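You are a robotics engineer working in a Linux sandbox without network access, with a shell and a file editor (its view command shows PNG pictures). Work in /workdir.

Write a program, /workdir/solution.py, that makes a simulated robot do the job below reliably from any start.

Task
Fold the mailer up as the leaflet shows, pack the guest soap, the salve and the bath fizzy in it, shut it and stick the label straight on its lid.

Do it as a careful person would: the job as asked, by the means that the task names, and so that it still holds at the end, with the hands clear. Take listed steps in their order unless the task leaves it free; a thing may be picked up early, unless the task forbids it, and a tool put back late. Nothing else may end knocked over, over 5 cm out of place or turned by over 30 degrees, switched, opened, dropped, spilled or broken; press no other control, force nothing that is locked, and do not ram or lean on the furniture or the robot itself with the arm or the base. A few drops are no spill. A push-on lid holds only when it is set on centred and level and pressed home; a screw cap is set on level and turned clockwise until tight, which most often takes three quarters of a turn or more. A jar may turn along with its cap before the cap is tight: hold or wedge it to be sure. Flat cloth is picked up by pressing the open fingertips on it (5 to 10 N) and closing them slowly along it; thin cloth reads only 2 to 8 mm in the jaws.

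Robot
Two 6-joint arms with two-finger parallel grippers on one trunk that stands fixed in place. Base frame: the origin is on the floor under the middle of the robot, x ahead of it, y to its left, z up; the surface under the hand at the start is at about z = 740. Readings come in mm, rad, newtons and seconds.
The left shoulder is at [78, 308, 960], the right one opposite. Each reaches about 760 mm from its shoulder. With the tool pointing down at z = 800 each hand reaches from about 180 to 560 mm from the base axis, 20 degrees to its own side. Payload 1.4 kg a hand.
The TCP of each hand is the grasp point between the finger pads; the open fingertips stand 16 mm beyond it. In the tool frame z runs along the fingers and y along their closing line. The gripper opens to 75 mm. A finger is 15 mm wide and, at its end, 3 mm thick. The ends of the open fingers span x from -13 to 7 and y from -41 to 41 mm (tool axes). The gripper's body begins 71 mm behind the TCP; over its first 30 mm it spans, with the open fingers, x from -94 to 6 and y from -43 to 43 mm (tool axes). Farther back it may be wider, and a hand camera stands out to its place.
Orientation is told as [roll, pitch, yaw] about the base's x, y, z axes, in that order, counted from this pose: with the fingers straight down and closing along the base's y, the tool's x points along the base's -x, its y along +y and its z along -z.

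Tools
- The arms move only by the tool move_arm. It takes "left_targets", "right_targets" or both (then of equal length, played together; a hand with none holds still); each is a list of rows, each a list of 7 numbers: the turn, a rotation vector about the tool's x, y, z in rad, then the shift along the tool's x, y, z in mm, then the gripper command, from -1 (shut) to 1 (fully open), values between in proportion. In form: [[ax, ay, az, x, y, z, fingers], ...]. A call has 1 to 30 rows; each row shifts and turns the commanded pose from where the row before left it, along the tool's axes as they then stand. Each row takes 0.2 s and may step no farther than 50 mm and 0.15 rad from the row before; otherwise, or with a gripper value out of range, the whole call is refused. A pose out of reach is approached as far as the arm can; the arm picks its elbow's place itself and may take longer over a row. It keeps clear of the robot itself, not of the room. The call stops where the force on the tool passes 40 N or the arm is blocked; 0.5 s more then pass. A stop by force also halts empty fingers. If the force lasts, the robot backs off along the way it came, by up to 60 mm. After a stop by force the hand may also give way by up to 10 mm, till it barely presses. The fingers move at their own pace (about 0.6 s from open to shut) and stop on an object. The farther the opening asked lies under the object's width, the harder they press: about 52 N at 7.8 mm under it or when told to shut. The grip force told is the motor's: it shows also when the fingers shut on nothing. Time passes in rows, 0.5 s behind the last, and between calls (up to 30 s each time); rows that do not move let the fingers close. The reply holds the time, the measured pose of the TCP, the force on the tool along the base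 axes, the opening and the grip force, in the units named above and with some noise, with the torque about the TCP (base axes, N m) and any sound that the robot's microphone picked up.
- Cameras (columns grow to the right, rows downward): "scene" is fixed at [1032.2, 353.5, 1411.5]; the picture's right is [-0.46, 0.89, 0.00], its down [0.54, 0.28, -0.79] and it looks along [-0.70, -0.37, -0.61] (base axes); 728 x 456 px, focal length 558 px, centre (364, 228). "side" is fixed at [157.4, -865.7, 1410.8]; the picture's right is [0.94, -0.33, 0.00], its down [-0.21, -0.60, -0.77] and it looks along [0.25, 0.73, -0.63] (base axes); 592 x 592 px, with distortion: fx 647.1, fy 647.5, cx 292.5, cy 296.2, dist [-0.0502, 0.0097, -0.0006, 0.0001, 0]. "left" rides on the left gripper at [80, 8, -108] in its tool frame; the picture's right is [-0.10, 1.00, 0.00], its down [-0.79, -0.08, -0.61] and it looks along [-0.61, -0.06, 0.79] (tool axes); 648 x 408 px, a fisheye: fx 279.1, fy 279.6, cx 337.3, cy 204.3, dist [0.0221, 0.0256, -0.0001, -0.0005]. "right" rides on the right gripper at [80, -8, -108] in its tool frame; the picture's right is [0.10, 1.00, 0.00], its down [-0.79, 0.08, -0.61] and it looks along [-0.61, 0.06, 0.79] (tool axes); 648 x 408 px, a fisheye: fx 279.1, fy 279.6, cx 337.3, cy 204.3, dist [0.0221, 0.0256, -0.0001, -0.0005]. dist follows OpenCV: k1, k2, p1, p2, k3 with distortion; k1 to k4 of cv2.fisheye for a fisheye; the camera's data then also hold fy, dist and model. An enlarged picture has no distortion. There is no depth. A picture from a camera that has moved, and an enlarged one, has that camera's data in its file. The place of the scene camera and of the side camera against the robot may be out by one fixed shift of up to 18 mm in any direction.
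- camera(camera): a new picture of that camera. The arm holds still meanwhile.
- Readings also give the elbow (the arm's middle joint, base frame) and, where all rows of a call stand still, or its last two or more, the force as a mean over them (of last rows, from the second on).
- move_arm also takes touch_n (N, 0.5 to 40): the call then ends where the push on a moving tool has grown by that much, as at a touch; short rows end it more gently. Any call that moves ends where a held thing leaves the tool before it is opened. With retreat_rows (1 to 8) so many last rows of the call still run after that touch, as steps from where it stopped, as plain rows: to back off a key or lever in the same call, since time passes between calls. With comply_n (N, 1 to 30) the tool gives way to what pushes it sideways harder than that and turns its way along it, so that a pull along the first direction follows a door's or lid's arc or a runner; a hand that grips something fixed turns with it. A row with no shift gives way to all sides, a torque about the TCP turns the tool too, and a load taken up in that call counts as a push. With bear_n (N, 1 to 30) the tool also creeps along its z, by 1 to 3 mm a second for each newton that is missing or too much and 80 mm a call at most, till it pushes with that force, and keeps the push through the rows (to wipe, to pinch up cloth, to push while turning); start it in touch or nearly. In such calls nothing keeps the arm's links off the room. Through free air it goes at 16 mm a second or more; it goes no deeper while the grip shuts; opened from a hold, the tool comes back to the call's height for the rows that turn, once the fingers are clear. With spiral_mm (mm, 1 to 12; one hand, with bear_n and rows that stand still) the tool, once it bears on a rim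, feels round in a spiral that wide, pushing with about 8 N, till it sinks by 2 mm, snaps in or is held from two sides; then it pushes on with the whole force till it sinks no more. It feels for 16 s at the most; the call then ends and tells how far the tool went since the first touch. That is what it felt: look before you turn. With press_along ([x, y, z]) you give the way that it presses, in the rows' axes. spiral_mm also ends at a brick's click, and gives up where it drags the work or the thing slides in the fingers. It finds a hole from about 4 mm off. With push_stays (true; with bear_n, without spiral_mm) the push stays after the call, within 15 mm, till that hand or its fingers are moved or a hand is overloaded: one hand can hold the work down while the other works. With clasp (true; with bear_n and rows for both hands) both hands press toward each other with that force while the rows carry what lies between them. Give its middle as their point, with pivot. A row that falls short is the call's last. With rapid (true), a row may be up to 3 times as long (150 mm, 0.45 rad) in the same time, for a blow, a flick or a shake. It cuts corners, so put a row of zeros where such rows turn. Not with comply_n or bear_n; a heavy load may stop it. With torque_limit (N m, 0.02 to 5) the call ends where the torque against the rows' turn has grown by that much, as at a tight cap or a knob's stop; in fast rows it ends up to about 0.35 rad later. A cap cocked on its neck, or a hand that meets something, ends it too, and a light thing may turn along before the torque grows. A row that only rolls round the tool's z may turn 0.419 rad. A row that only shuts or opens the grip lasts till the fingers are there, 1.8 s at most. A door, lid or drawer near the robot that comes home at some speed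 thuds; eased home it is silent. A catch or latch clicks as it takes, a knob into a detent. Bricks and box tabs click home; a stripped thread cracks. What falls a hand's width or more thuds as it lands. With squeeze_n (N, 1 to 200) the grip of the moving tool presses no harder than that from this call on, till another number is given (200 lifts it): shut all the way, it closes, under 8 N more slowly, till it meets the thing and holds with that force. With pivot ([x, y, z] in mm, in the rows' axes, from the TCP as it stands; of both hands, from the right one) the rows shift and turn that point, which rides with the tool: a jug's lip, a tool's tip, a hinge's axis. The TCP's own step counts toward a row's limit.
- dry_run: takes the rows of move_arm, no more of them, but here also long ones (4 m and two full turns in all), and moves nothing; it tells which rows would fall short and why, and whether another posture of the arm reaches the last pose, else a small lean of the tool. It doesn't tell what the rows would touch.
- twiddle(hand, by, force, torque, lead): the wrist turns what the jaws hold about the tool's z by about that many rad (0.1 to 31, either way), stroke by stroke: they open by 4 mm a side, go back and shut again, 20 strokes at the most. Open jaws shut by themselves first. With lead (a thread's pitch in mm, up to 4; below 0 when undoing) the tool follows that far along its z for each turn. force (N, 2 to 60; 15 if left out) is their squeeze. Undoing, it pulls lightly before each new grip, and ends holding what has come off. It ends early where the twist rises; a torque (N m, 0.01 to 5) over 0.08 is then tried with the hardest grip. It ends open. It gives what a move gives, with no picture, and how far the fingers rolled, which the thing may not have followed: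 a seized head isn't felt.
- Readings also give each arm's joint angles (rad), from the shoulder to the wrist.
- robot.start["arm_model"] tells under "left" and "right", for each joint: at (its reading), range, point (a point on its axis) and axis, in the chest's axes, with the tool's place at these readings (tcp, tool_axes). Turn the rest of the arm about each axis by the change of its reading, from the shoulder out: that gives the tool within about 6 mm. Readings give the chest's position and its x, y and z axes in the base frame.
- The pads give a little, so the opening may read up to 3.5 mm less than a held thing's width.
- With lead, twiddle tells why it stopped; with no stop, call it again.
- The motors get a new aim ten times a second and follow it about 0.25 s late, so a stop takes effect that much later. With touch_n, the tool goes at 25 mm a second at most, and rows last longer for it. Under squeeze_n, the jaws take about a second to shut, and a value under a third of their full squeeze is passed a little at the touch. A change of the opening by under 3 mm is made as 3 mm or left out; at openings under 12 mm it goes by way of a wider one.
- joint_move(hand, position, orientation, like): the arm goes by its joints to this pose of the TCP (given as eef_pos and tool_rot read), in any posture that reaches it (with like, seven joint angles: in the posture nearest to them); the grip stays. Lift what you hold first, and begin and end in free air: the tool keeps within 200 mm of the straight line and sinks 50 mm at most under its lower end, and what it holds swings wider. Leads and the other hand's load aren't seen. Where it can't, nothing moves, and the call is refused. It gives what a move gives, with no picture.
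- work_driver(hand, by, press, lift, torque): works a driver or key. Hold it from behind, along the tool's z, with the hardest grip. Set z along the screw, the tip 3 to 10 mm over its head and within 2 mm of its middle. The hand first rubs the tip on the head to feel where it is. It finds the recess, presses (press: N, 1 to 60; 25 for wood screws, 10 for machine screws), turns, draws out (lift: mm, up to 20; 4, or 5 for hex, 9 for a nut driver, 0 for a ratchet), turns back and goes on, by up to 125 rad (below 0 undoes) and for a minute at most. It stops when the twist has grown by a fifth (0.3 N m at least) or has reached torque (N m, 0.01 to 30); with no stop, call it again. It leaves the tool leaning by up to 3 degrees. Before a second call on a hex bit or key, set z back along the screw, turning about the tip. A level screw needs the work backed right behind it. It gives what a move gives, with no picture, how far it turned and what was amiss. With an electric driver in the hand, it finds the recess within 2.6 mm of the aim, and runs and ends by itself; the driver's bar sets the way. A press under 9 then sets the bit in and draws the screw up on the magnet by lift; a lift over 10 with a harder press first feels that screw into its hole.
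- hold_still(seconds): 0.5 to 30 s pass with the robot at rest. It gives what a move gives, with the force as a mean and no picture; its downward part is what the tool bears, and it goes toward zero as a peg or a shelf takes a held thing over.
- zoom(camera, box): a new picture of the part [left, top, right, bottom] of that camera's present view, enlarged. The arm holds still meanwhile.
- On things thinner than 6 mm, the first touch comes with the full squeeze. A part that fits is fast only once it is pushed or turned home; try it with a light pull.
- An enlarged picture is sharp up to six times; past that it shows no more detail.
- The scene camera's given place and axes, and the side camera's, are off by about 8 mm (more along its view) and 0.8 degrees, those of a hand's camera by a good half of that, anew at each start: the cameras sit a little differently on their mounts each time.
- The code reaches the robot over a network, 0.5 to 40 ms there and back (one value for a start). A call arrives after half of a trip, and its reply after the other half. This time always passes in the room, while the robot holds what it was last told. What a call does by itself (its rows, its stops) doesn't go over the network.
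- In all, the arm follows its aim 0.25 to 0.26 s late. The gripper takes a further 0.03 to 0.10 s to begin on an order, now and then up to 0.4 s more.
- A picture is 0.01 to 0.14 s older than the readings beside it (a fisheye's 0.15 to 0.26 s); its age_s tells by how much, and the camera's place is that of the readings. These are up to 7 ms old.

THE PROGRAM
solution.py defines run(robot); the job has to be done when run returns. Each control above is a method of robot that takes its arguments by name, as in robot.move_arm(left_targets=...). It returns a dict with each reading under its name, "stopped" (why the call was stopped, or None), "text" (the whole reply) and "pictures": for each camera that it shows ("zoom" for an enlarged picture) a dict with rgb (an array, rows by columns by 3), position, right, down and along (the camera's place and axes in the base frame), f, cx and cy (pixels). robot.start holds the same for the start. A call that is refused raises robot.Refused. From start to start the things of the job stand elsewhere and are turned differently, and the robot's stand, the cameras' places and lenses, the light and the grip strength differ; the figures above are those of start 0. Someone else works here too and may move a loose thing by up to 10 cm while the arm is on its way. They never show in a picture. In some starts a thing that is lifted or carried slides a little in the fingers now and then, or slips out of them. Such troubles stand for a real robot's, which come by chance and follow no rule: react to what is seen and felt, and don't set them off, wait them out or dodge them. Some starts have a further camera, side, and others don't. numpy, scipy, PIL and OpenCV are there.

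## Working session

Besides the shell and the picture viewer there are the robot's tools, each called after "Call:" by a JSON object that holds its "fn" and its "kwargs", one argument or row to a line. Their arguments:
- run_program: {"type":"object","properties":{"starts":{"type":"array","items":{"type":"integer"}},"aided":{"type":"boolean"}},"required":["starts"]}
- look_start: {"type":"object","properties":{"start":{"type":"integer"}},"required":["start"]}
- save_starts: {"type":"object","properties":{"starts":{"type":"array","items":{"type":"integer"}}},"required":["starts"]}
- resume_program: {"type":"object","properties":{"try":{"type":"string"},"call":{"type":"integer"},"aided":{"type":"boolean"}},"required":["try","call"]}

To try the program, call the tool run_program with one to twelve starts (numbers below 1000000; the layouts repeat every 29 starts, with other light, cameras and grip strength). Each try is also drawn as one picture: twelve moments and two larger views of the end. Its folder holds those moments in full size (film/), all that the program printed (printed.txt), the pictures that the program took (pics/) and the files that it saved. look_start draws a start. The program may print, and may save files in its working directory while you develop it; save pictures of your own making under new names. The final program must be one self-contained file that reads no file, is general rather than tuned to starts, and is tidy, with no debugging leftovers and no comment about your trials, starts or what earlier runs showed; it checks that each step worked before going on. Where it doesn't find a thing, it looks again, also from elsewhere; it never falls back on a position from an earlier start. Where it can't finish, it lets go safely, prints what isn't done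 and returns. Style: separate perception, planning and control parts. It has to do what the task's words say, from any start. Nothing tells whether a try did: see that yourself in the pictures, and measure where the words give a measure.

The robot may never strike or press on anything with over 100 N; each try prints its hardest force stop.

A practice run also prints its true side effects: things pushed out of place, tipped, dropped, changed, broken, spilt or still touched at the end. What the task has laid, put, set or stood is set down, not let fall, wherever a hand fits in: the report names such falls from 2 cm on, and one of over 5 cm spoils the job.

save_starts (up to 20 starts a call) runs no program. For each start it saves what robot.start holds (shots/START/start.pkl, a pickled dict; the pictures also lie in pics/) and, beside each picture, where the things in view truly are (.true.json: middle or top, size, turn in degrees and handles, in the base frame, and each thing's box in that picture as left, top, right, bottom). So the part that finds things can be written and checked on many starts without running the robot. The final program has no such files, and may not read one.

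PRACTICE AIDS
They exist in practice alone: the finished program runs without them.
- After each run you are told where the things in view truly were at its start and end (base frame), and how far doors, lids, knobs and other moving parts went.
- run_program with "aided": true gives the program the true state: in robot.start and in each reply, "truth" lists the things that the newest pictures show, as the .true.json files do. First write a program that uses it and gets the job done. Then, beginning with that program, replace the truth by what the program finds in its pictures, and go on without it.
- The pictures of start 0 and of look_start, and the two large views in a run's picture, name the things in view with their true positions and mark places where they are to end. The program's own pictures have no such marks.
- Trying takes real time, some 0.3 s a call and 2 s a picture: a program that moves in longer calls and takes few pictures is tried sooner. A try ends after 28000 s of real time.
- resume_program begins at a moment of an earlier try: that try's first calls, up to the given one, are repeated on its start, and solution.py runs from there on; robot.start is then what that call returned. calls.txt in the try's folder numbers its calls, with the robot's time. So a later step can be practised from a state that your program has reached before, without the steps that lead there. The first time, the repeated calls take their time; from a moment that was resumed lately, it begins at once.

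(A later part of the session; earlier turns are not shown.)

```bash
cd /workdir && cat sim.py; cat tmp/d2.py; ls runs | tail -20; nproc
```

```text
"""Local stand-in for the robot, for designing motions."""
import mujoco, numpy as np, cv2, pickle
import lib
from lib import *
def v3(v): return ' '.join(f'{x/1000:.5f}' for x in np.ravel(v))
def quat(R): q=np.zeros(4); mujoco.mju_mat2Quat(q,np.ascontiguousarray(R).ravel()); return ' '.join(map(str,q))
def boxg(name,lo,hi,ex=''): lo,hi=np.array(lo,float),np.array(hi,float); return f'<geom name="{name}" type="box" pos="{v3((lo+hi)/2)}" size="{v3(abs(hi-lo)/2)}" {ex}/>'
def cap(name,a,b,r,t='capsule'): return f'<geom name="{name}" type="{t}" fromto="{v3([a,b])}" size="{r/1000}"/>'
NEAR=27
class Refused(Exception): pass
class Sim:
    Refused=Refused
    def __init__(s,box=(370,-60,-90),k=0.8e-3,keep=0.59,mu=(1.0,0.5,0.5),feeder=None,tray=None,err=0,seed=0,angles=None,stick=1,goods=None,leaf=None):
        rng=np.random.default_rng(seed); A=[]; W=[]; ACT=[]; EQ=[]; s.keep=keep
        s.off={h:rng.normal(size=3)*err*np.array([1,1,.4]) for h in HANDS}
        fr=np.radians([.2,.25,.2,.35,.25,.4])*JOINT_STIFFNESS*stick
        for h in HANDS:
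            m=SIDE[h]; n=h[0].upper()
            links=[SHOULDER*(1,m,1)+s.off[h],(20,0,0),(0,0,264),(-60,0,245),(0,0,74.3),(0,0,0)]
            ax=[(0,0,m),(0,1,0),(0,1,0),(0,1,0),(m,0,0),(0,0,m)]
            G=['',cap(n+'upper',(0,0,30),(0,0,264),36),cap(n+'fore',(-60,0,30),(-60,0,215),30)+cap(n+'j4',(-60,-38,245),(-60,38,245),31,'cylinder'),cap(n+'j5',(-30,0,74.3),(-85,0,74.3),30,'cylinder'),cap(n+'wrist',(0,0,-28),(0,0,30),28.5,'cylinder'),
               cap(n+'cyl',(0,0,32),(0,0,80),28.5,'cylinder')+boxg(n+'body',(-50,-43,80),(50,43,100))+boxg(n+'cam',(116,-14-8*m,36),(144,14-8*m,66),'group="3"')+cap(n+'camarm',(25,-8*m,50),(116,-8*m,45),6).replace('/>',' group="3"/>')]
            b=''; G[1:4]=[g.replace('/>',' group="4"/>') for g in G[1:4]]
            for j in range(6):
                b+=f'<body name="{n}{j}" pos="{v3(links[j])}" gravcomp="1" childclass="r{n}"><inertial pos="0 0 {[0,.13,.12,.04,0,.07][j]}" mass="{[.3,1.4,1,.45,.4,.5][j]}" diaginertia=".002 .002 .001"/><joint name="{n}{j}" axis="{" ".join(map(str,ax[j]))}" damping="{JOINT_STIFFNESS[j]*.06}" armature="{.03 if j<3 else .005}" frictionloss="{fr[j]}" solreffriction=".004 1" solimpfriction=".999 .9999 .001"/>{G[j]}'
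                ACT.append(f'<position joint="{n}{j}" kp="{JOINT_STIFFNESS[j]}"/>')
            for f in (-1,1):
                b+=f'<body pos="{v3(TIP_FROM_WRIST)}" gravcomp="1"><inertial pos="0 0 -.05" mass=".08" diaginertia="1e-4 1e-4 1e-4"/><joint name="{n}f{f}" type="slide" axis="0 {f} 0" range="0 .0375" limited="true" damping="500" armature="2"/>'
                lev=[(0,-6,6,2.5),(29,-27,8,7.5),(57,-50,9.5,19),(70,-89,10,24),(82,-89,11,24)]
                for i,(a,c) in enumerate(zip(lev,lev[1:])):
                    A.append(f'<mesh name="{n}m{f}{i}" vertex="{v3([(x,f*y,-u) for u,x0,x1,t in(a,c) for x in(x0,x1) for y in(0,t if x==x1 or u<40 else t*.7)])}"/>')
                    b+=f'<geom name="{n}fin{i}{"+" if f>0 else "-"}" type="mesh" mesh="{n}m{f}{i}"/>'
                b+=''.join(f'<geom name="{n}fin0{i}{"+" if f>0 else "-"}" size=".0012" pos="{v3((x,f*1.0,-u))}"/>' for i,(x,u) in enumerate(((-4,5),(4,5),(-17,19),(5,19))))
                b+='</body>'; ACT.append(f'<position joint="{n}f{f}" kp="13300" forcerange="-30 52" forcelimited="true"/>')
            EQ.append(f'<joint joint1="{n}f1" joint2="{n}f-1" solref=".004 1"/>'); W.append(b+'</body>'*6)
        s.k={}
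        def body(name):
            p=PANELS[name]; o=p.outline.copy(); j=''
            hs=[(c,1) for c in PANELS.values() if c.parent==name]+([(p,-1)] if p.parent else [])
            for c,sg in hs:
                out=np.cross([0,0,1],c.axis)[:2]; on=abs((p.outline-c.hinge[:2])@out)<.01
                if 'top' not in name: o[on]-=sg*out*(1.5 if sg<0 or name=='bottom' else 0)
                if sg<0: s.k[name]=k*np.ptp(p.outline[on]@c.axis[:2])
            A.append(f'<mesh name="{name}" vertex="{v3([(*q,z) for q in o for z in(0,3)])}"/>')
            if p.parent: j=f'<joint name="{name}" pos="{v3(p.hinge)}" axis="{v3(p.axis*1000)}" stiffness="{s.k[name]}" damping="{s.k[name]*.03}" armature="1e-4" frictionloss=".003" range="-.09 2.44" limited="true" solreflimit=".004 1" solimplimit=".99 .999 .001" solreffriction=".004 1" solimpfriction=".999 .9999 .001"/>'
            head=f'<body name="{name}">{j}' if p.parent else f'<body name="bottom" pos="{v3([*box[:2],740])}" euler="0 0 {np.radians(box[2])}"><joint type="free" armature="0"/>'
            return head+f'<geom name="{name}" type="mesh" mesh="{name}" density="170" friction="{mu[2]}" rgba=".16 .45 .46 1"/>'+''.join(body(n) for n,c in PANELS.items() if c.parent==name)+'</body>'
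        W.append(body('bottom'))
        W.append(f'<geom name="table" type="plane" size="2 2 1" pos="0 0 .74" friction="{mu[1]}" rgba=".75 .6 .38 1"/>'+boxg('beam',(-100,-440,790),(160,440,855),'group="4" rgba=".2 .2 .22 1"'))
        feeder=feeder or (box[0]+130,box[1]-340,-90); leaf=leaf or box[0]+300
        W.append(f'<body pos="{v3([*feeder[:2],740])}" euler="0 0 {np.radians(feeder[2])}">'+boxg('feeder',(-60,-59,0),(60,59,75),'group="4" rgba=".25 .25 .3 1"')+boxg('label',(-30,-83,74.5),(30,7,75.5),'group="4" rgba="1 1 1 1"')+'</body>')
        W.append(f'<body pos="{v3([leaf,box[1],740])}" euler="0 .4 0">'+boxg('leaflet',(0,-220,0),(3,220,300),'group="4" rgba=".9 .9 .9 1"')+'</body>')
        for i,g in enumerate(goods or []):
            W.append(f'<body name="good{i}" pos="{v3(g[:3])}" euler="0 0 {np.radians(g[3])}"><freejoint/><geom name="good{i}" friction=".5" rgba=".9 .6 .6 1" '+('type="box" size=".035 .024 .012" mass=".08"' if i==0 else 'type="cylinder" size=".024 .011" mass=".04"')+'/></body>')
        cl=''.join(f'<default class="r{n}"><geom contype="{a}" conaffinity="{b}" friction="{mu[0]}" rgba="{c} 1"/></default>' for n,a,b,c in(('L',2,5,'.36 .3 .36'),('R',4,3,'.3 .3 .32')))
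        s.m=mujoco.MjModel.from_xml_string(f'<mujoco><compiler angle="radian"/><option timestep=".002" integrator="implicitfast" cone="elliptic" impratio="10"><flag multiccd="enable"/></option><default><geom solref=".004 1" solimp=".99 .999 .001" contype="1" conaffinity="7"/>{cl}</default><asset>{"".join(A)}</asset><worldbody>{"".join(W)}</worldbody><equality>{"".join(EQ)}</equality><actuator>{"".join(ACT)}</actuator></mujoco>')
        s.d=mujoco.MjData(s.m); s.names=[n for n in PANELS if n!='bottom']; s.jid=np.array([s.m.joint(n).id for n in s.names]); s.adr=s.m.jnt_qposadr[s.jid]
        s.peak=np.zeros(len(s.names)); s.slow=s.peak.copy(); s.latched=set(); s.hits={}; s.cmd={}; s.g={}; s.notes=[]
        for n,a in (angles or {}).items(): i=s.names.index(n); s.d.qpos[s.adr[i]]=np.radians(a); s.peak[i]=a/keep; s.slow[i]=.12*a/keep
        for i,h in enumerate(HANDS):
            s.cmd[h]=rest_pose(h); s.g[h]=0; s.d.qpos[8*i:8*i+6]=s.d.ctrl[8*i:8*i+6]=s.ik(h,s.cmd[h])
        s.plastic(0); mujoco.mj_forward(s.m,s.d)
        st=pickle.load(open('/workdir/shots/0/start.pkl','rb')); s.pic={c:st['pictures'][c] for c in('left','right','side')}
        s.mount={h:inverse(read_tip(st,h))@View(s.pic[h]).pose for h in HANDS}
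        s.start=s.reply(); s.start['pictures']={c:s.picture(c,False) for c in s.pic}; s.film=[]
    def ik(s,h,p):
        q=joint_angles(h,p); m=joint_margin(h,p)
        if m<0.02: s.hits[f'LIMIT {h} {np.argmin(np.minimum(q-JOINT_LOW,JOINT_HIGH-q))+1}']=max(s.hits.get('LIMIT',0),round(-np.degrees(m),1))
        return np.clip(q,JOINT_LOW,JOINT_HIGH)-[0,0,0,0,np.pi/2,0]
    def apart(s):
        if not hasattr(s,'gl'): s.gl=[[i for i in range(s.m.ngeom) if s.m.geom_contype[i]==c and 'fin0' not in s.m.geom(i).name] for c in(2,4)]; s.beam=s.m.geom('beam').id
        P=s.d.geom_xpos; rb=s.m.geom_rbound; out=[]
        for A,B in((s.gl[0],s.gl[1]),([g for g in s.gl[0]+s.gl[1] if 'upper' not in s.m.geom(g).name],[s.beam])):
            best=(60,'')
            for i,k in zip(*np.nonzero(np.linalg.norm(P[A][:,None]-P[B],axis=-1)-rb[A][:,None]-rb[B]<.06)):
                best=min(best,(round(1000*(mujoco.mj_geomDistance(s.m,s.d,A[i],B[k],.06,None) or .06)),s.m.geom(A[i]).name+'~'+s.m.geom(B[k]).name))
            out.append(best)
        return out
    def angles(s): return dict(zip(s.names,np.degrees(s.d.qpos[s.adr])))
    def frame(s,n='bottom'): b=s.d.body(n); return pose(b.xpos*1000,b.xmat.reshape(3,3))
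    def plastic(s,dt):
        a=np.degrees(s.d.qpos[s.adr]); s.peak=np.maximum(s.peak,a); s.slow+=np.maximum(.12*a*(a>15)-s.slow,0)*dt/3
        s.m.qpos_spring[s.adr]=np.radians(np.clip((s.peak-10)*.9,0,(s.keep-.12)*s.peak)+s.slow)
        for h in HANDS:
            i=[s.names.index(f'{h} {n}') for n in('outer','top','inner')]
            if abs(a[i[1:]].sum()-180)<4 and abs(a[i[0]]-90)<10: s.latched.add(h)
            if h in s.latched: s.m.qpos_spring[s.adr[i]]=np.pi/2; s.m.jnt_stiffness[s.jid[i]]=3; s.m.dof_damping[s.m.jnt_dofadr[s.jid[i]]]=.03
    def step(s,c1,n):
        c0=s.d.ctrl.copy(); f=np.zeros(6)
        for k in range(n):
            s.d.ctrl[:]=c0+(c1-c0)*(k+1)/n; mujoco.mj_step(s.m,s.d,10); s.plastic(.02)
            if k%10==9:
                for (x,nm),lim in zip(s.apart(),(NEAR,16)):
                    if x<lim: s.hits['LIMnear '+nm]=min(s.hits.get('LIMnear '+nm,99),x)
            if k%5==4:
                for i,(a,b) in enumerate(s.d.contact.geom):
                    if s.m.geom_contype[a]>1 or s.m.geom_contype[b]>1:
                        mujoco.mj_contactForce(s.m,s.d,i,f); key='/'.join(sorted(s.m.geom(g).name[:5] if 'fin' in s.m.geom(g).name else s.m.geom(g).name for g in(a,b))); s.hits[key]=max(s.hits.get(key,0),round(f[0],1))
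    def reply(s):
        r={'stopped':None,'text':'','pictures':{},'clock':s.d.time}
        for i,h in enumerate(HANDS):
            q=s.d.qpos[8*i:8*i+6]+[0,0,0,0,np.pi/2,0]; t,P,D=arm_chain(q); tcp=as_right(h,t)@pose(-TIP_FROM_TCP); R=tcp[:3,:3]@np.diag([-1,1,-1.])
            r[h+'_eef_pos']=tcp[:3,3]; r[h+'_tool_rot']=[np.arctan2(R[2,1],R[2,2]),-np.arcsin(R[2,0]),np.arctan2(R[1,0],R[0,0])]
            r[h+'_finger_gap']=round(s.d.qpos[8*i+6:8*i+8].sum()*1000,1); r[h+'_grip_force']=abs(s.d.actuator_force[8*i+6])
            w=-np.linalg.lstsq(np.c_[np.cross(D,t[:3,3]-P)/1000,D],s.d.actuator_force[8*i:8*i+6],rcond=None)[0]
            r[h+'_contact_force']=w[:3]*(1,SIDE[h],1); r[h+'_ft_torque']=w[3:]
            if np.linalg.norm(w[:3])>38: s.hits['FORCE '+h]=round(np.linalg.norm(w[:3]))
        return r
    def move_arm(s,left_targets=None,right_targets=None,squeeze_n=None,**o):
        T={'left':left_targets,'right':right_targets}; c=s.d.ctrl.copy()
        for k in range(len(left_targets or right_targets)):
            for i,h in enumerate(HANDS):
                if T[h]:
                    r=np.array(T[h][k]); assert np.linalg.norm(r[:3])<.15 and np.linalg.norm(r[3:6])<50,r
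                    s.cmd[h]=s.cmd[h]@pose(-TIP_FROM_TCP)@pose(r[3:6],rotation(r[:3]))@pose(TIP_FROM_TCP)
                    c[8*i:8*i+6]=s.ik(h,s.cmd[h]); c[8*i+6:8*i+8]=(r[6]+1)*.01875-.004*(r[6]<=-1)
                    if squeeze_n: s.m.actuator_forcerange[8*i+6:8*i+8]=-min(squeeze_n,52),52
            s.step(c,10)
        s.step(c,15); return s.reply()
    def hold_still(s,seconds):
        s.step(s.d.ctrl.copy(),int(min(seconds,1)*50))
        for _ in range(int(max(seconds-1,0)*10)): s.plastic(.1)
        s.d.time+=max(seconds-1,0); return s.reply()
    def cast(s,P,rays,shape,own=False,room=1):
        n=len(rays); gid=np.zeros(n,np.int32); dist=np.zeros(n); nor=np.zeros(3*n); vec=np.ascontiguousarray(rays@P[:3,:3].T)
        mujoco.mj_multiRay(s.m,s.d,P[:3,3]/1000,vec.ravel(),np.array([1,1,1,not own,room,0],np.uint8),1,-1,gid,dist,nor,n,5.)
        nor=nor.reshape(-1,3); sh=.72+.3*(nor@unit([-.45,.3,.8]))
        return (np.where(gid[:,None]<0,.5,s.m.geom_rgba[gid,:3]*sh[:,None]).clip(0,1)*255).reshape(*shape,3).astype(np.uint8),gid.reshape(shape)
    def picture(s,c,draw=True):
        p=dict(s.pic[c]); v=View(p); P=T=v.pose
        if c in HANDS: P=read_tip(s.reply(),c)@s.mount[c]; T=pose(s.off[c])@P
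        p.update(position=P[:3,3],right=P[:3,0],down=P[:3,1],along=P[:3,2])
        if draw: p['rgb']=s.cast(T,v.local_rays(np.stack(np.meshgrid(*map(np.arange,v.size)),-1)),v.size[::-1],c in HANDS)[0]
        return p
    def camera(s,camera): return {'pictures':{camera:s.picture(camera)},'text':'','stopped':None}
    def snap(s,tag,views=((-60,35),),at=(20,0,60),span=230,px=300):
        ims=[]; B=on_table(*place_of(s.frame()))
        for az,el in views:
            z=-np.array([cosd(az)*cosd(el),sind(az)*cosd(el),sind(el)]); x=unit(np.cross(z,[0,0,1])); P=B@pose(np.array(at)-800*z,np.array([x,np.cross(z,x),z]).T)
            u,w=np.meshgrid(np.linspace(-1,1,px),np.linspace(-.8,.8,int(px*.8)))
            im,g=s.cast(P,unit(np.c_[u.ravel()*span,w.ravel()*span,np.full(u.size,800)]),u.shape,room=0); b=s.m.geom_bodyid[g]
            im[1:,1:][(b[1:,1:]!=b[:-1,1:])|(b[1:,1:]!=b[1:,:-1])]=0; ims.append(im[:,:,::-1])
        im=np.ascontiguousarray(np.hstack(ims)); cv2.putText(im,tag,(4,14),0,.5,(255,255,255),1); s.film.append(im)
    def save(s,cols=3):
        f=s.film+[s.film[0]*0]*(-len(s.film)%cols); cv2.imwrite('/workdir/tmp/m.png',np.vstack([np.hstack(f[i:i+cols]) for i in range(0,len(f),cols)]))
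    def report(s,tag,tips=False):
        ab=lambda n:''.join(w[0] for w in n.split()) if ' ' in n else n
        hits={k:v for k,v in s.hits.items() if v>0.2 and(tips==k[0] or 'fin0' not in k) or k[:3] in('LIM','FOR')}; s.hits={}
        return f"{tag} t{s.d.time:.0f} {place_of(s.frame()).round(1).tolist()} "+' '.join(f'{ab(k)}={v:.0f}' for k,v in s.angles().items() if abs(v)>2.5)+' | '+', '.join(f'{k} {v:g}' for k,v in hits.items())
import sys; sys.path.insert(0,'/workdir')
from des import *
job=scene((370,-25,-90),(538,-426,-72),740,angles={'back':74,'right flap':9})
job.fold_front_wall(); job.rest(); job.mark('front','front')
for h in HANDS: job.fold_ears(h)
for h in HANDS: job.observe(); job.fold_side(h)
018_start3
019_start3
020_start3
021_start3
022_start3
023_start3
024_start3
025_start3
026_start3
027_start3
028_start3
029_start3
030_start3
031_start3
032_start3
033_start3
034_start3
035_start3
036_start3
037_start3
2
```

```bash
cd /workdir
cat tmp/d1.py | head -30; cat > tmp/d5.py <<'E'
import sys; sys.path.insert(0,'/workdir')
from des import *
geos=[Geo(b) for b in [(370,-160,-90),(370,-10,-90)]]
def holding_front(angle,slant,x=65,depth=20,heading=0,opening=0):
    spot=np.array([x,-114.3+depth,CARD/2])
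    flat=Waypoint(spot,heading,(0,-90),opening)
    return flat.but(pose=panel_frames({'front':angle})['front']@turn_about(spot,(0,0,1),slant)@flat.pose)
for heading in (0,180):
  for ang,tilt in ((35,12),(45,12),(70,0),(90,0),(115,0),(136,0)):
    row=[]
    for slant in (-15,0,15,30,45,55):
        w=holding_front(ang,slant,heading=heading); w=w.but(pose=turn_about((0,56.5,0),(-1,0,0),tilt)@w.pose)
        r=min(g.clear({'left':(mir('left',w.pose),3)},{'back':73,'front':ang},ok=(('fin','front'),)) for g in geos)
        row.append(f'{r[0]:4.0f} {r[1][:16]:16}')
    print(heading,ang,*row)
E
python3 tmp/d5.py
```

```text
import sys; sys.path.insert(0,'/workdir')
from des import *
geos=[Geo(b,feeder=(b[0]+60,b[1]-310,-90),leaf=620) for b in[(370,-180,-90),(370,-90,-90),(370,10,-90)]]
ok=[('fin0',''),('fin1','table'),('fin1','bottom'),('Rfin','front')]
def pinp(spot,x,h='left'): return for_hand(h,pin_down(spot,x[0],x[1:3]))[-1].pose
A={'back':76,'right flap':10}
geos=[Geo(b,feeder=(b[0]+60,b[1]-380,-90),leaf=620) for b in[(370,-100,-90),(370,20,-90),(370,180,-90)]]
ok=[('fin0',''),('fin1','table'),('fin1','bottom'),('R','right'),('R','front'),('R','back'),('R','table')]
A={'back':76,'front':76,'right flap':10,'left outer':90,'left top':90,'left inner':90,'left front ear':90,'left back ear':90}
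W=[fold_ear('back',76)[0][-1],fold_ear('front',76)[0][-1],raise_wing()[-1],roll_wing()[8],roll_wing()[-1]]
def make(x):
    return [({'left':(pinp((x[4],x[3]),x),0),'right':(w.pose,w.opening)},A) for w in W]
Geo.joint=0

for x in([0,30,-4,6,41],[0,22,-4,0,50],[0,8,-4,0,66],[-90,22,-10,0,55],[-90,10,-10,0,68],[-90,35,-10,0,35],[-90,22,0,0,55],[180,22,0,0,55],[180,35,-10,0,40]):
    print(x,[(round(v),n) for p,a in make(x) for v,n in [min(g.clear(p,a,ok) for g in geos)]],margins('left',pin_down((x[4],x[3]),x[0],x[1:3])[1:],[(370,-60,-90),(370,180,-90)]))
0 35   14 Lcyl/beam          14 Lcyl/beam           6 Lbody/beam          1 Lbody/beam         -0 Lbody/beam         -6 joint           
0 45   26 joint              30                    30 Lbody/beam         29 joint              15 joint              11 joint           
0 70   16 joint              30                    30                    30                    28 joint              17 Lcam/table      
0 90  -11 joint              30                    30                    30                    30                    17 Lcam/left inner 
0 115  -28 joint             -15 joint             -12 Lj5/tuck           -3 Lj5/lid             7 Lj5/left flap       6 Lcam/left inner 
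0 136  -48 joint             -42 joint             -35 Lj5/lid           -23 Lwrist/left flap  -15 Lbody/lid         -13 Lbody/left flap 
180 35  -85 joint             -60 joint             -38 joint             -72 Lcam/beam         -69 Lcam/beam         -13 Lj4/beam        
180 45  -75 joint             -56 joint             -40 joint             -28 joint             -22 joint             -20 joint           
180 70  -64 joint             -51 joint             -40 joint             -33 joint             -30 joint             -31 joint           
180 90  -46 joint             -40 joint             -36 joint             -34 joint             -38 joint             -43 joint           
180 115  -32 joint             -22 joint             -24 joint             -29 joint             -41 joint             -55 joint           
180 136  -51 joint             -39 Lj5/left flap     -26 joint             -16 joint             -36 joint             -62 joint           
```

View /workdir/start0/pics/000_scene.png

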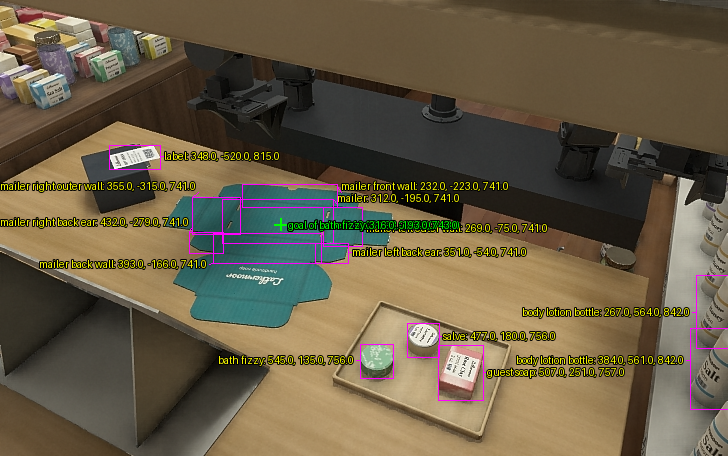

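```bash
cd /workdir && python3 - <<'E'
import re
p='src/45_folds.py'; s=open(p).read()
a=s.index('def fold_front_wall'); b=s.index('def fold_ear')
s=s[:a]+'''def holding_front(angle, opening=0.0, x=60.0, slant=18.0):
    """Fingers that pinch the front wall from its free edge."""
    spot = np.array([x, -91, CARD / 2])
    flat = Waypoint(spot, 0, (0, -90), opening)
    return flat.but(pose=panel_frames({"front": angle})["front"] @ turn_about(spot, (0, 0, 1), slant) @ flat.pose)


def catch_front_wall():
    """One finger presses the raised edge down to a known height, and the other goes in under it."""
    hold = holding_front(57)

    def upper_finger_at(y, z, opening):
        fork = hold.but(opening=opening, pose=hold.pose @ pose((0, opening / 2, 0)))
        return fork.but((0, y - hold.pose[1, 3], z - hold.pose[2, 3]))

    return [upper_finger_at(-80, 110, 46), upper_finger_at(-88, 34, 42), upper_finger_at(-80, 32, 24),
            holding_front(57, 8).but((0, -3, -2)), hold]


def fold_front_wall(start):
    def fork(angle, radius):
        frame = panel_frames({"front": angle})["front"]
        return Waypoint(apply(frame, (72, -56.5 - radius, 0)), 0, (0, -np.interp(angle, (60, 100), (18, 0))),
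                        FORK, frame[:3, 2] * angle / 55, FORWARD)

    return [fork(start - 15, 72).but((0, 0, 50)), fork(start - 25, 62),
            *(fork(angle, 44) for angle in np.linspace(start - 15, OVERFOLD, 8))]


'''+s[b:]
open(p,'w').write(s)
p='src/60_job.py'; s=open(p).read()
a=s.index('    def fold_back_wall'); b=s.index('    def fold_ears')
s=s[:a]+'''    def fold_back_wall(self):
        with self.pinned("left", (50, -85), 6, (18, -27)):
            leave = self.heave()
        level, catch = self.last["right"], catch_front_wall()
        self.do("left", catch[:1])
        self.go("right", [level.but(pose=panel_frames({"back": -angle})["back"] @ level.pose) for angle in (15, 30)])
        self.mark("tilt", "back", "front")
        for k in catch[1:]:
            self.go("left", [k])
            self.mark("catch")
        self.go("right", [level] + leave, 80)
        self.go("left", [holding_front(75), holding_front(95)])
        self.mark("up", "front")
        self.go("left", [holding_front(70, FORK), holding_front(70, FORK).but(back=60)], 80)
        self.rest()

    def fold_front_wall(self):
        self.observe("front")
        with self.pinned("left", (70, 18), 10, (43, -2)):
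            self.do("right", fold_front_wall(self.angles["front"]))
            self.rig.wait(SETTING_TIME)
            self.mark("front", "front")
            self.withdraw("right", (0, -25, 16), (0, -55, 16), (0, -55, 60))
            self.rest("right")

'''+s[b:]
open(p,'w').write(s)
E
python3 build.py && cat > tmp/d6.py <<'E'
import sys; sys.path.insert(0,'/workdir')
from des import *
job=scene((370,-25,-90),(538,-426,-72),740,angles={'back':45,'right flap':20})
job.views=((180,5),); job.at=(-60,20,80); job.span=200; job.snapping=('tilt','catch','up','front')
job.fold_back_wall(); job.mark('x'); job.fold_front_wall(); job.rest(); job.mark('front','front'); job.sim.save(4)
E
python3 tmp/d6.py
```

```text
heave t21 [370.5, -24.7, -89.8] back=132 lid=4 lbe=-5 rbe=-5 | LIMIT right 4 0
tilt t27 [392.8, -23.6, -89.1] back=73 lid=19 lbe=-3 rbe=-3 rf=6 | LIMIT right 4 0, FORCE right 49
catch t29 [392.8, -23.6, -89.0] back=73 lid=19 lbe=-3 rbe=-3 rf=6 | LIMnear Lbody~beam 1, FORCE right 45
catch t30 [392.8, -23.6, -89.0] back=73 lid=19 lbe=-3 rbe=-3 rf=6 | LIMnear Lbody~beam 5, FORCE right 45
catch t31 [392.8, -23.7, -89.0] back=73 lid=19 lbe=-3 rbe=-3 rf=6 | FORCE right 45
catch t31 [392.8, -23.7, -89.0] back=73 lid=19 lbe=-3 rbe=-3 rf=6 | FORCE right 45
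up t35 [421.0, -35.9, -101.5] front=4 back=73 lid=9 lbe=-3 rbe=-3 rf=21 | Lfin1/front 1.6
x t42 [417.3, -35.0, -101.7] front=3 back=77 lid=12 lbe=-3 rbe=-3 rf=21 | 
front t61 [422.8, -38.2, -98.7] front=118 back=77 lid=11 lfe=-3 lbe=-3 rbe=-3 rf=21 | 
front t70 [423.7, -38.6, -98.1] front=69 back=76 lid=11 lbe=-3 rbe=-3 rf=21 | 
```

View /workdir/tmp/m.png

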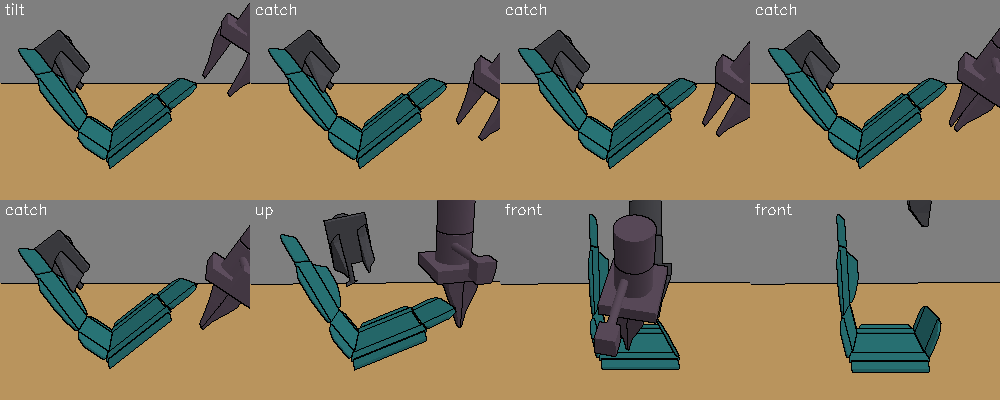

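```bash
cd /workdir && python3 - <<'E'
p='src/45_folds.py'; s=open(p).read()
s=s.replace('x=60.0, slant=18.0','x=60.0, slant=14.0').replace('hold = holding_front(57)','hold = holding_front(64)')
s=s.replace('''    return [upper_finger_at(-80, 110, 46), upper_finger_at(-88, 34, 42), upper_finger_at(-80, 32, 24),
            holding_front(57, 8).but((0, -3, -2)), hold]''','''    return [upper_finger_at(-65, 110, 65), upper_finger_at(-86, 38, 48), upper_finger_at(-78, 35, 28),
            holding_front(64, 8).but((0, -3, -2)), hold]''')
open(p,'w').write(s)
p='src/60_job.py'; s=open(p).read()
s=s.replace('''        sprung = (0.57 * end, min(last, 25) if last > 10 else 5)''','''        self.tilted = slack(0.57 * end - 21, np.interp(0.57 * end - 21, (wall, end), (first, last)))
        print('heave', wall, slant, first, end, last)
        sprung = (0.57 * end, min(last, 25) if last > 10 else 5)''')
s=s.replace('''[level.but(pose=panel_frames({"back": -angle})["back"] @ level.pose) for angle in (15, 30)]''','[self.tilted]')
open(p,'w').write(s)
E
python3 build.py && python3 tmp/d6.py
```

```text
heave t21 [370.5, -24.7, -89.8] back=132 lid=4 lbe=-5 rbe=-5 | LIMIT right 4 0
heave 38.689576342311724 18 15 136.0 0
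tilt t27 [376.1, -23.8, -90.1] back=71 lbe=-3 rbe=-3 rf=12 | 
catch t29 [376.1, -23.9, -90.1] back=71 lbe=-3 rbe=-3 rf=12 | LIMnear Lbody~beam 12
catch t29 [376.1, -23.9, -90.1] back=71 lbe=-3 rbe=-3 rf=12 | 
catch t30 [381.1, -22.5, -90.6] front=41 back=63 lid=-5 lbe=-3 rbe=-3 rf=12 | 
catch t30 [381.3, -22.5, -90.6] front=55 back=63 lid=-5 lbe=-3 rbe=-3 rf=12 | 
up t34 [383.2, -21.9, -89.6] front=91 back=76 lbe=-3 rbe=-3 rf=21 | 
x t40 [392.5, -22.7, -91.1] front=49 back=75 lbe=-3 rbe=-3 rf=21 | 
front t60 [393.8, -23.8, -90.5] front=130 back=76 lfe=-3 lbe=-3 rbe=-3 rf=21 | 
front t69 [394.1, -23.8, -90.3] front=76 back=76 lbe=-3 rbe=-3 rf=21 | 
```

View /workdir/tmp/m.png

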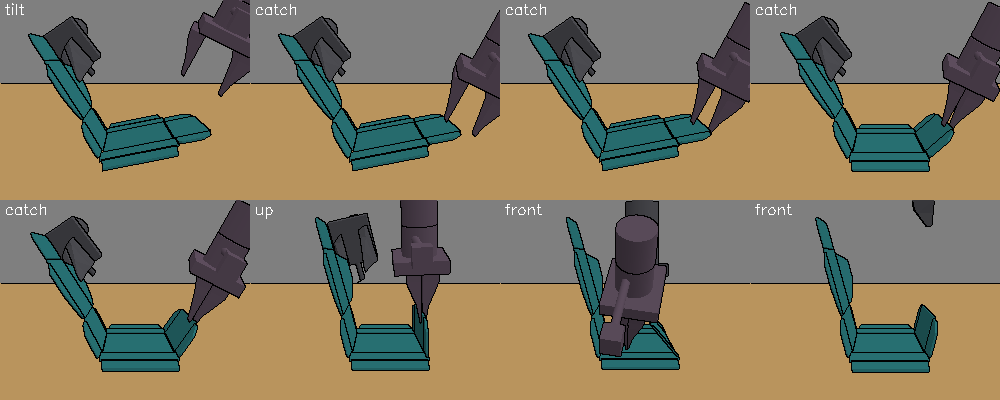

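```bash
cd /workdir && python3 - <<'E'
p='src/60_job.py'; s=open(p).read()
a=s.index('        level, catch = '); b=s.index('    def fold_ears')
s=s[:a]+'''        level, catch = self.last["right"], catch_front_wall()
        self.do("left", catch[:1])
        self.go("right", [self.tilted])
        self.mark("tilt", "back", "front")
        self.go("left", catch[1:3])
        self.mark("catch")
        self.go_both({"left": catch[3:], "right": [level]})
        self.mark("pinch", "front")
        self.go("right", leave, 80)
        self.go("left", [holding_front(75).but((0, 0, 7)), holding_front(90).but((0, 0, 7)), holding_front(90)])
        self.mark("up", "front")
        self.rest("right")
        self.fold_front_wall()

    def fold_front_wall(self):
        with self.pinned("right", (70, 18), 10, (43, -2)):
            self.go("left", fold_front_wall(90)[2:])
            self.rig.wait(SETTING_TIME)
            self.mark("front", "front")
            self.withdraw("left", (0, -25, 16), (0, -55, 16), (0, -55, 60))
            self.rest("left")
        self.rest()

'''+s[b:]
s=s.replace('''    def go(self, hand, stroke, speed=50, **options):
        self.last[hand] = stroke[-1]
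        return self.rig.move({hand: self.path(hand, stroke)}, speed, **options)
''','''    def go_both(self, strokes, speed=50, **options):
        self.last.update({hand: stroke[-1] for hand, stroke in strokes.items()})
        return self.rig.move({hand: self.path(hand, stroke) for hand, stroke in strokes.items()}, speed, **options)

    def go(self, hand, stroke, speed=50, **options):
        return self.go_both({hand: stroke}, speed, **options)
''')
open(p,'w').write(s)
E
sed -i 's/job.mark(.x.); job.fold_front_wall(); job.rest(); //' tmp/d6.py
python3 build.py && python3 tmp/d6.py && sed 's/(370,-25,-90),(538,-426,-72),740/(370,-160,-90),(430,-500,-90),660/' tmp/d6.py > tmp/d6b.py && python3 tmp/d6b.py
cat > exp/e24.py <<'E'
Job.observe=true_observe; PEEK.update(('tilt','catch','up','front'))
def run(robot):
    job=begin(robot); rig=job.rig; job.observe()
    job.fold_back_wall(); job.mark('end','front','back'); job.observe(); checkpoint(job,'walls')
E
python3 build.py exp/e24.py runs/032_start3/ck_work.pkl
```

```text
heave t21 [370.5, -24.7, -89.8] back=132 lid=4 lbe=-5 rbe=-5 | LIMIT right 4 0
heave 38.689576342311724 18 15 136.0 0
tilt t27 [376.1, -23.8, -90.1] back=71 lbe=-3 rbe=-3 rf=12 | 
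catch t29 [376.1, -23.9, -90.1] back=71 lbe=-3 rbe=-3 rf=12 | LIMnear Lbody~beam 14
pinch t30 [386.6, -22.7, -90.7] front=44 back=85 lid=-5 lbe=-3 rbe=-3 rf=4 | 
up t33 [384.4, -23.5, -89.6] front=85 back=76 lbe=-3 rbe=-3 rf=21 | 
front t50 [384.8, -23.4, -89.7] front=112 back=76 lbe=-3 rbe=-3 rf=21 | 
front t60 [385.7, -22.9, -90.1] front=66 back=76 lbe=-3 rbe=-3 rf=21 | 
heave t20 [370.1, -160.1, -90.0] back=38 lid=-4 rf=18 | 
heave 38.64064293677049 42 65 136.0 8
tilt t26 [370.1, -160.1, -90.0] back=38 lid=-4 rf=18 | 
catch t29 [370.1, -160.1, -90.0] back=38 lid=-4 rf=18 | 
pinch t31 [370.1, -160.1, -90.0] back=38 lid=-4 rf=18 | 
up t33 [370.1, -160.1, -90.0] back=38 lid=-4 rf=18 | 
front t50 [370.2, -160.0, -90.0] back=39 lid=-4 rf=18 | FORCE left 39
front t60 [370.2, -160.0, -89.9] back=39 lid=-4 rf=18 | 
resume at call 116
```

```bash
cd /workdir && python3 build.py && python3 - <<'E'
p='des.py'; s=open(p).read()
s=s.replace("        print(s.sim.report(tag))\n","        print(s.sim.report(tag,s.tips),*[f'{h[0]}{apply(inverse(s.box),s.rig.tip(h)[:3,3])} g{s.rig.gap(h)}' for h in HANDS if s.tips==h[0].upper()])\n").replace("class D(Job):\n","class D(Job):\n    tips=False\n")
open(p,'w').write(s)
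E
sed -i "s/^job.views/job.tips='L'; job.views/" tmp/d6.py; python3 tmp/d6.py
```

```text
heave t21 [370.5, -24.7, -89.8] back=132 lid=4 lbe=-5 rbe=-5 | Lfin0/front 29.5, LIMIT right 4 0 l[-53.  -87.    5.2] g-1.0
heave 38.689576342311724 18 15 136.0 0
tilt t27 [376.1, -23.8, -90.1] back=71 lbe=-3 rbe=-3 rf=12 | Lfin0/front 20.8 l[-57.9 -92.4  98.1] g65.0
catch t29 [376.1, -23.9, -90.1] back=71 lbe=-3 rbe=-3 rf=12 | LIMnear Lbody~beam 14 l[-61.4 -92.   29.2] g28.0
pinch t30 [386.6, -22.7, -90.7] front=44 back=85 lid=-5 lbe=-3 rbe=-3 rf=4 | Lfin0/front 30.4 l[-61.3 -74.1  33.7] g6.7
up t33 [384.4, -23.5, -89.6] front=85 back=76 lbe=-3 rbe=-3 rf=21 | Lfin0/front 31.5 l[-58.9 -46.6  48.2] g3.3
front t50 [384.8, -23.4, -89.7] front=112 back=76 lbe=-3 rbe=-3 rf=21 | Lfin0/front 15.7 l[-71.1  -9.6  36. ] g40.2
front t60 [385.7, -22.9, -90.1] front=66 back=76 lbe=-3 rbe=-3 rf=21 | Lfin0/front 3.7 l[-334.3  -79.3  218.2] g-1.0
```

```bash
cd /workdir && python3 - <<'E'
p='src/45_folds.py'; s=open(p).read()
s=s.replace('''upper_finger_at(-86, 38, 48), upper_finger_at(-78, 35, 28),
            holding_front(64, 8).but((0, -3, -2)), hold]''','''upper_finger_at(-82, 38, 48), upper_finger_at(-60, 33, 44),
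            holding_front(64, 24).but((0, -5, -6)), holding_front(76, 12).but((0, -5, -2))]''')
open(p,'w').write(s)
p='src/60_job.py'; s=open(p).read()
s=s.replace('''        self.go("left", [holding_front(75).but((0, 0, 7)), holding_front(90).but((0, 0, 7)), holding_front(90)])
''','').replace("fold_front_wall(90)[2:]","fold_front_wall(80)[2:]")
open(p,'w').write(s)
E
python3 build.py; python3 tmp/d6.py; cat summ.py; cat > tmp/lay.py <<'E'
import json,glob,numpy as np,pickle
L={}
for n in range(20):
    T={}
    for f in glob.glob(f'/workdir/shots/{n}/pics/*.true.json'):
        d=json.load(open(f)); d=d if isinstance(d,list) else d.get('things',d)
        for t in d: T[t['name']]=t
    L[n]=T
    print(n,*[f"{k[:6]} {np.round(T[k].get('centre') or T[k].get('top'))[:2].astype(int).tolist()} {T[k].get('yaw',0):.0f}" for k in T if any(w==k or (w in k and 'mailer' not in k) for w in('mailer','feeder','leaflet','tray'))])
pickle.dump(L,open('/workdir/tmp/lay.pkl','wb'))
E
python3 tmp/lay.py
```

```text
heave t21 [370.5, -24.7, -89.8] back=132 lid=4 lbe=-5 rbe=-5 | Lfin0/front 29.5, LIMIT right 4 0 l[-53.  -87.    5.2] g-1.0
heave 38.689576342311724 18 15 136.0 0
tilt t27 [376.1, -23.8, -90.1] back=71 lbe=-3 rbe=-3 rf=12 | Lfin0/front 20.8 l[-57.9 -92.4  98.1] g65.0
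catch t29 [376.1, -23.9, -90.1] back=71 lbe=-3 rbe=-3 rf=12 |  l[-61.5 -81.4  23.7] g44.0
pinch t31 [383.0, -22.4, -90.5] front=47 back=85 lid=-5 lbe=-3 rbe=-3 rf=5 | Lfin0/front 3.8 l[-61.9 -72.9  32.6] g12.4
up t32 [385.1, -22.6, -90.1] front=45 back=75 lbe=-3 rbe=-3 rf=21 | Lfin0/front 3.7 l[-61.  -71.9  33.2] g12.5
front t49 [386.9, -22.1, -90.6] front=104 back=76 lbe=-3 rbe=-3 rf=21 | Lfin0/front 10.8 l[-71.  -11.7  35.3] g40.3
front t59 [388.0, -21.7, -91.3] front=61 back=75 lbe=-3 rbe=-3 rf=21 | Lfin0/front 3.5 l[-334.3  -79.3  218.2] g-1.0
import pickle, json, glob, numpy as np, cv2, os
ims=[]
for s in sorted(int(x) for x in os.listdir('shots')):
    d=pickle.load(open(f'shots/{s}/start.pkl','rb'))
    T={}
    for f in glob.glob(f'shots/{s}/pics/*.true.json'):
        for t in json.load(open(f))['things']: T[t['name']]=t
    print('==',s,list(d['pictures']), d['left_eef_pos'], d['right_eef_pos'], d['chest position'], d['arm_model']['left']['point'][0], d['pictures']['scene']['position'], d['pictures']['scene']['rgb'].shape, d['pictures']['left']['rgb'].shape, d['pictures']['left'].get('model'))
    for n,t in T.items():
        if 'bottle' in n: continue
        if 'moves' in t: continue
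        print('   ',n,t.get('centre',t.get('top')),t.get('size'),t.get('yaw'))
    ims.append(cv2.resize(np.array(d['pictures']['scene']['rgb']),(480,300)))
for k in range(0,len(ims),12):
    c=ims[k:k+12]
    while len(c)%3: c.append(np.zeros_like(c[0]))
    cv2.imwrite(f'tmp/scenes{k//12}.png',np.vstack([np.hstack(c[i:i+3]) for i in range(0,len(c),3)])[:,:,::-1])
0 mailer [312, -195] -70
1 mailer [418, -62] -76
2 mailer [387, -167] -59
3 mailer [417, -44] -102
4 mailer [323, -90] -118 gift o [442, 257] 151
5 mailer [437, -54] -107 gift o [440, 303] 132
6 mailer [226, -90] -100
7 mailer [421, -43] -95
8 mailer [267, -109] -61 gift o [367, 358] 80
9 mailer [259, -78] -107 gift o [401, 340] 4
10 mailer [268, -75] -61
11 mailer [260, -120] -80
12 mailer [384, -6] -85 gift o [369, 348] 106
13 mailer [273, -21] -124
14 mailer [417, -109] -101
15 mailer [287, -198] -57
16 mailer [432, -14] -86
17 mailer [214, -201] -112 gift o [261, 213] 132
18 mailer [493, -88] -122 label  [536, -399] -114
19 mailer [291, -41] -114
```

```bash
cd /workdir && python3 - <<'E'
p='src/45_folds.py'; s=open(p).read()
a=s.index('def holding_front'); b=s.index('def fold_front_wall')
s=s[:a]+'''def catch_front_wall():
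    """One finger presses the raised wall down to a known height, the other goes in under its edge."""
    def fork(y, z, opening, lean=25):
        return Waypoint((66, y, z), 0, (10, -lean), opening, finger=FORWARD)

    return [fork(-124, 85, 65), fork(-126, 17, 48), fork(-100, 14, 44), fork(-98, 17, 24), fork(-91, 25, 13, 16)]


'''+s[b:]
open(p,'w').write(s)
E
python3 build.py; python3 tmp/d6.py | tail -6; cat > tmp/h1.py <<'E'
import sys; sys.path.insert(0,'/workdir')
from lib import *
for x in (350,370,390):
  for wall in (40,50):
    row=[]
    for y in (-190,-160,-120,-80,-40,0,40,80,120,160,190):
        room=Room(on_table(x+100,y-340,-90),on_table(450,y+370,0),on_table(x+290,y,-90),100)
        try: r=plan_heave(room,on_table(x,y,-90),wall); row.append('%d:%d/%d/%d'%(y,*r[:3]))
        except Failure: row.append(f'{y}:-')
    print(x,wall,*row)
E
python3 tmp/h1.py
```

```text
tilt t27 [376.0, -23.9, -90.1] back=71 lbe=-3 rbe=-3 rf=12 | Lfin0/front 20.8 l[-66.9 -93.7  99.3] g65.0
catch t30 [376.1, -23.9, -90.0] back=71 lbe=-3 rbe=-3 rf=12 |  l[-68.3 -81.6  23.7] g44.0
pinch t31 [374.3, -23.4, -89.3] front=43 back=82 lid=-4 lbe=-3 rbe=-3 rf=6 | Lfin0/front 7 l[-65.6 -85.3  26.7] g13.7
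up t33 [374.7, -23.4, -89.2] front=43 back=75 lbe=-3 rbe=-3 rf=21 | Lfin0/front 4.4 l[-65.3 -85.   26.9] g13.6
front t50 [376.2, -22.6, -89.3] front=126 back=75 lbe=-3 rbe=-3 rf=21 | Lfin0/front 7.5 l[-70.6  -7.7  36.6] g40.1
front t60 [376.9, -22.2, -89.6] front=73 back=75 lbe=-3 rbe=-3 rf=21 | Lfin0/front 3.9 l[-334.3  -79.3  218.2] g-1.0
350 40 -190:46/65/116 -160:46/65/132 -120:34/35/132 -80:26/25/136 -40:18/20/136 0:18/20/136 40:30/20/136 80:30/20/136 120:26/20/136 160:22/20/136 190:22/20/136
350 50 -190:54/55/132 -160:46/35/132 -120:34/25/132 -80:26/20/136 -40:18/20/136 0:18/20/136 40:30/15/136 80:30/15/136 120:26/20/136 160:22/20/136 190:22/20/136
370 40 -190:42/65/112 -160:42/60/136 -120:30/35/136 -80:26/25/136 -40:18/20/136 0:14/20/136 40:22/20/136 80:26/20/136 120:22/20/136 160:22/20/136 190:18/20/136
370 50 -190:50/55/136 -160:42/35/136 -120:30/25/136 -80:26/20/136 -40:18/20/136 0:14/20/136 40:22/20/136 80:26/20/136 120:22/20/136 160:22/20/136 190:18/20/136
390 40 -190:38/65/104 -160:38/60/128 -120:30/40/136 -80:26/30/136 -40:18/20/136 0:14/20/136 40:18/20/136 80:22/20/136 120:18/20/136 160:18/20/136 190:14/20/136
390 50 -190:50/60/136 -160:42/45/136 -120:30/25/136 -80:26/20/136 -40:18/20/136 0:14/20/136 40:18/20/136 80:22/20/136 120:18/20/136 160:18/20/136 190:14/20/136
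```

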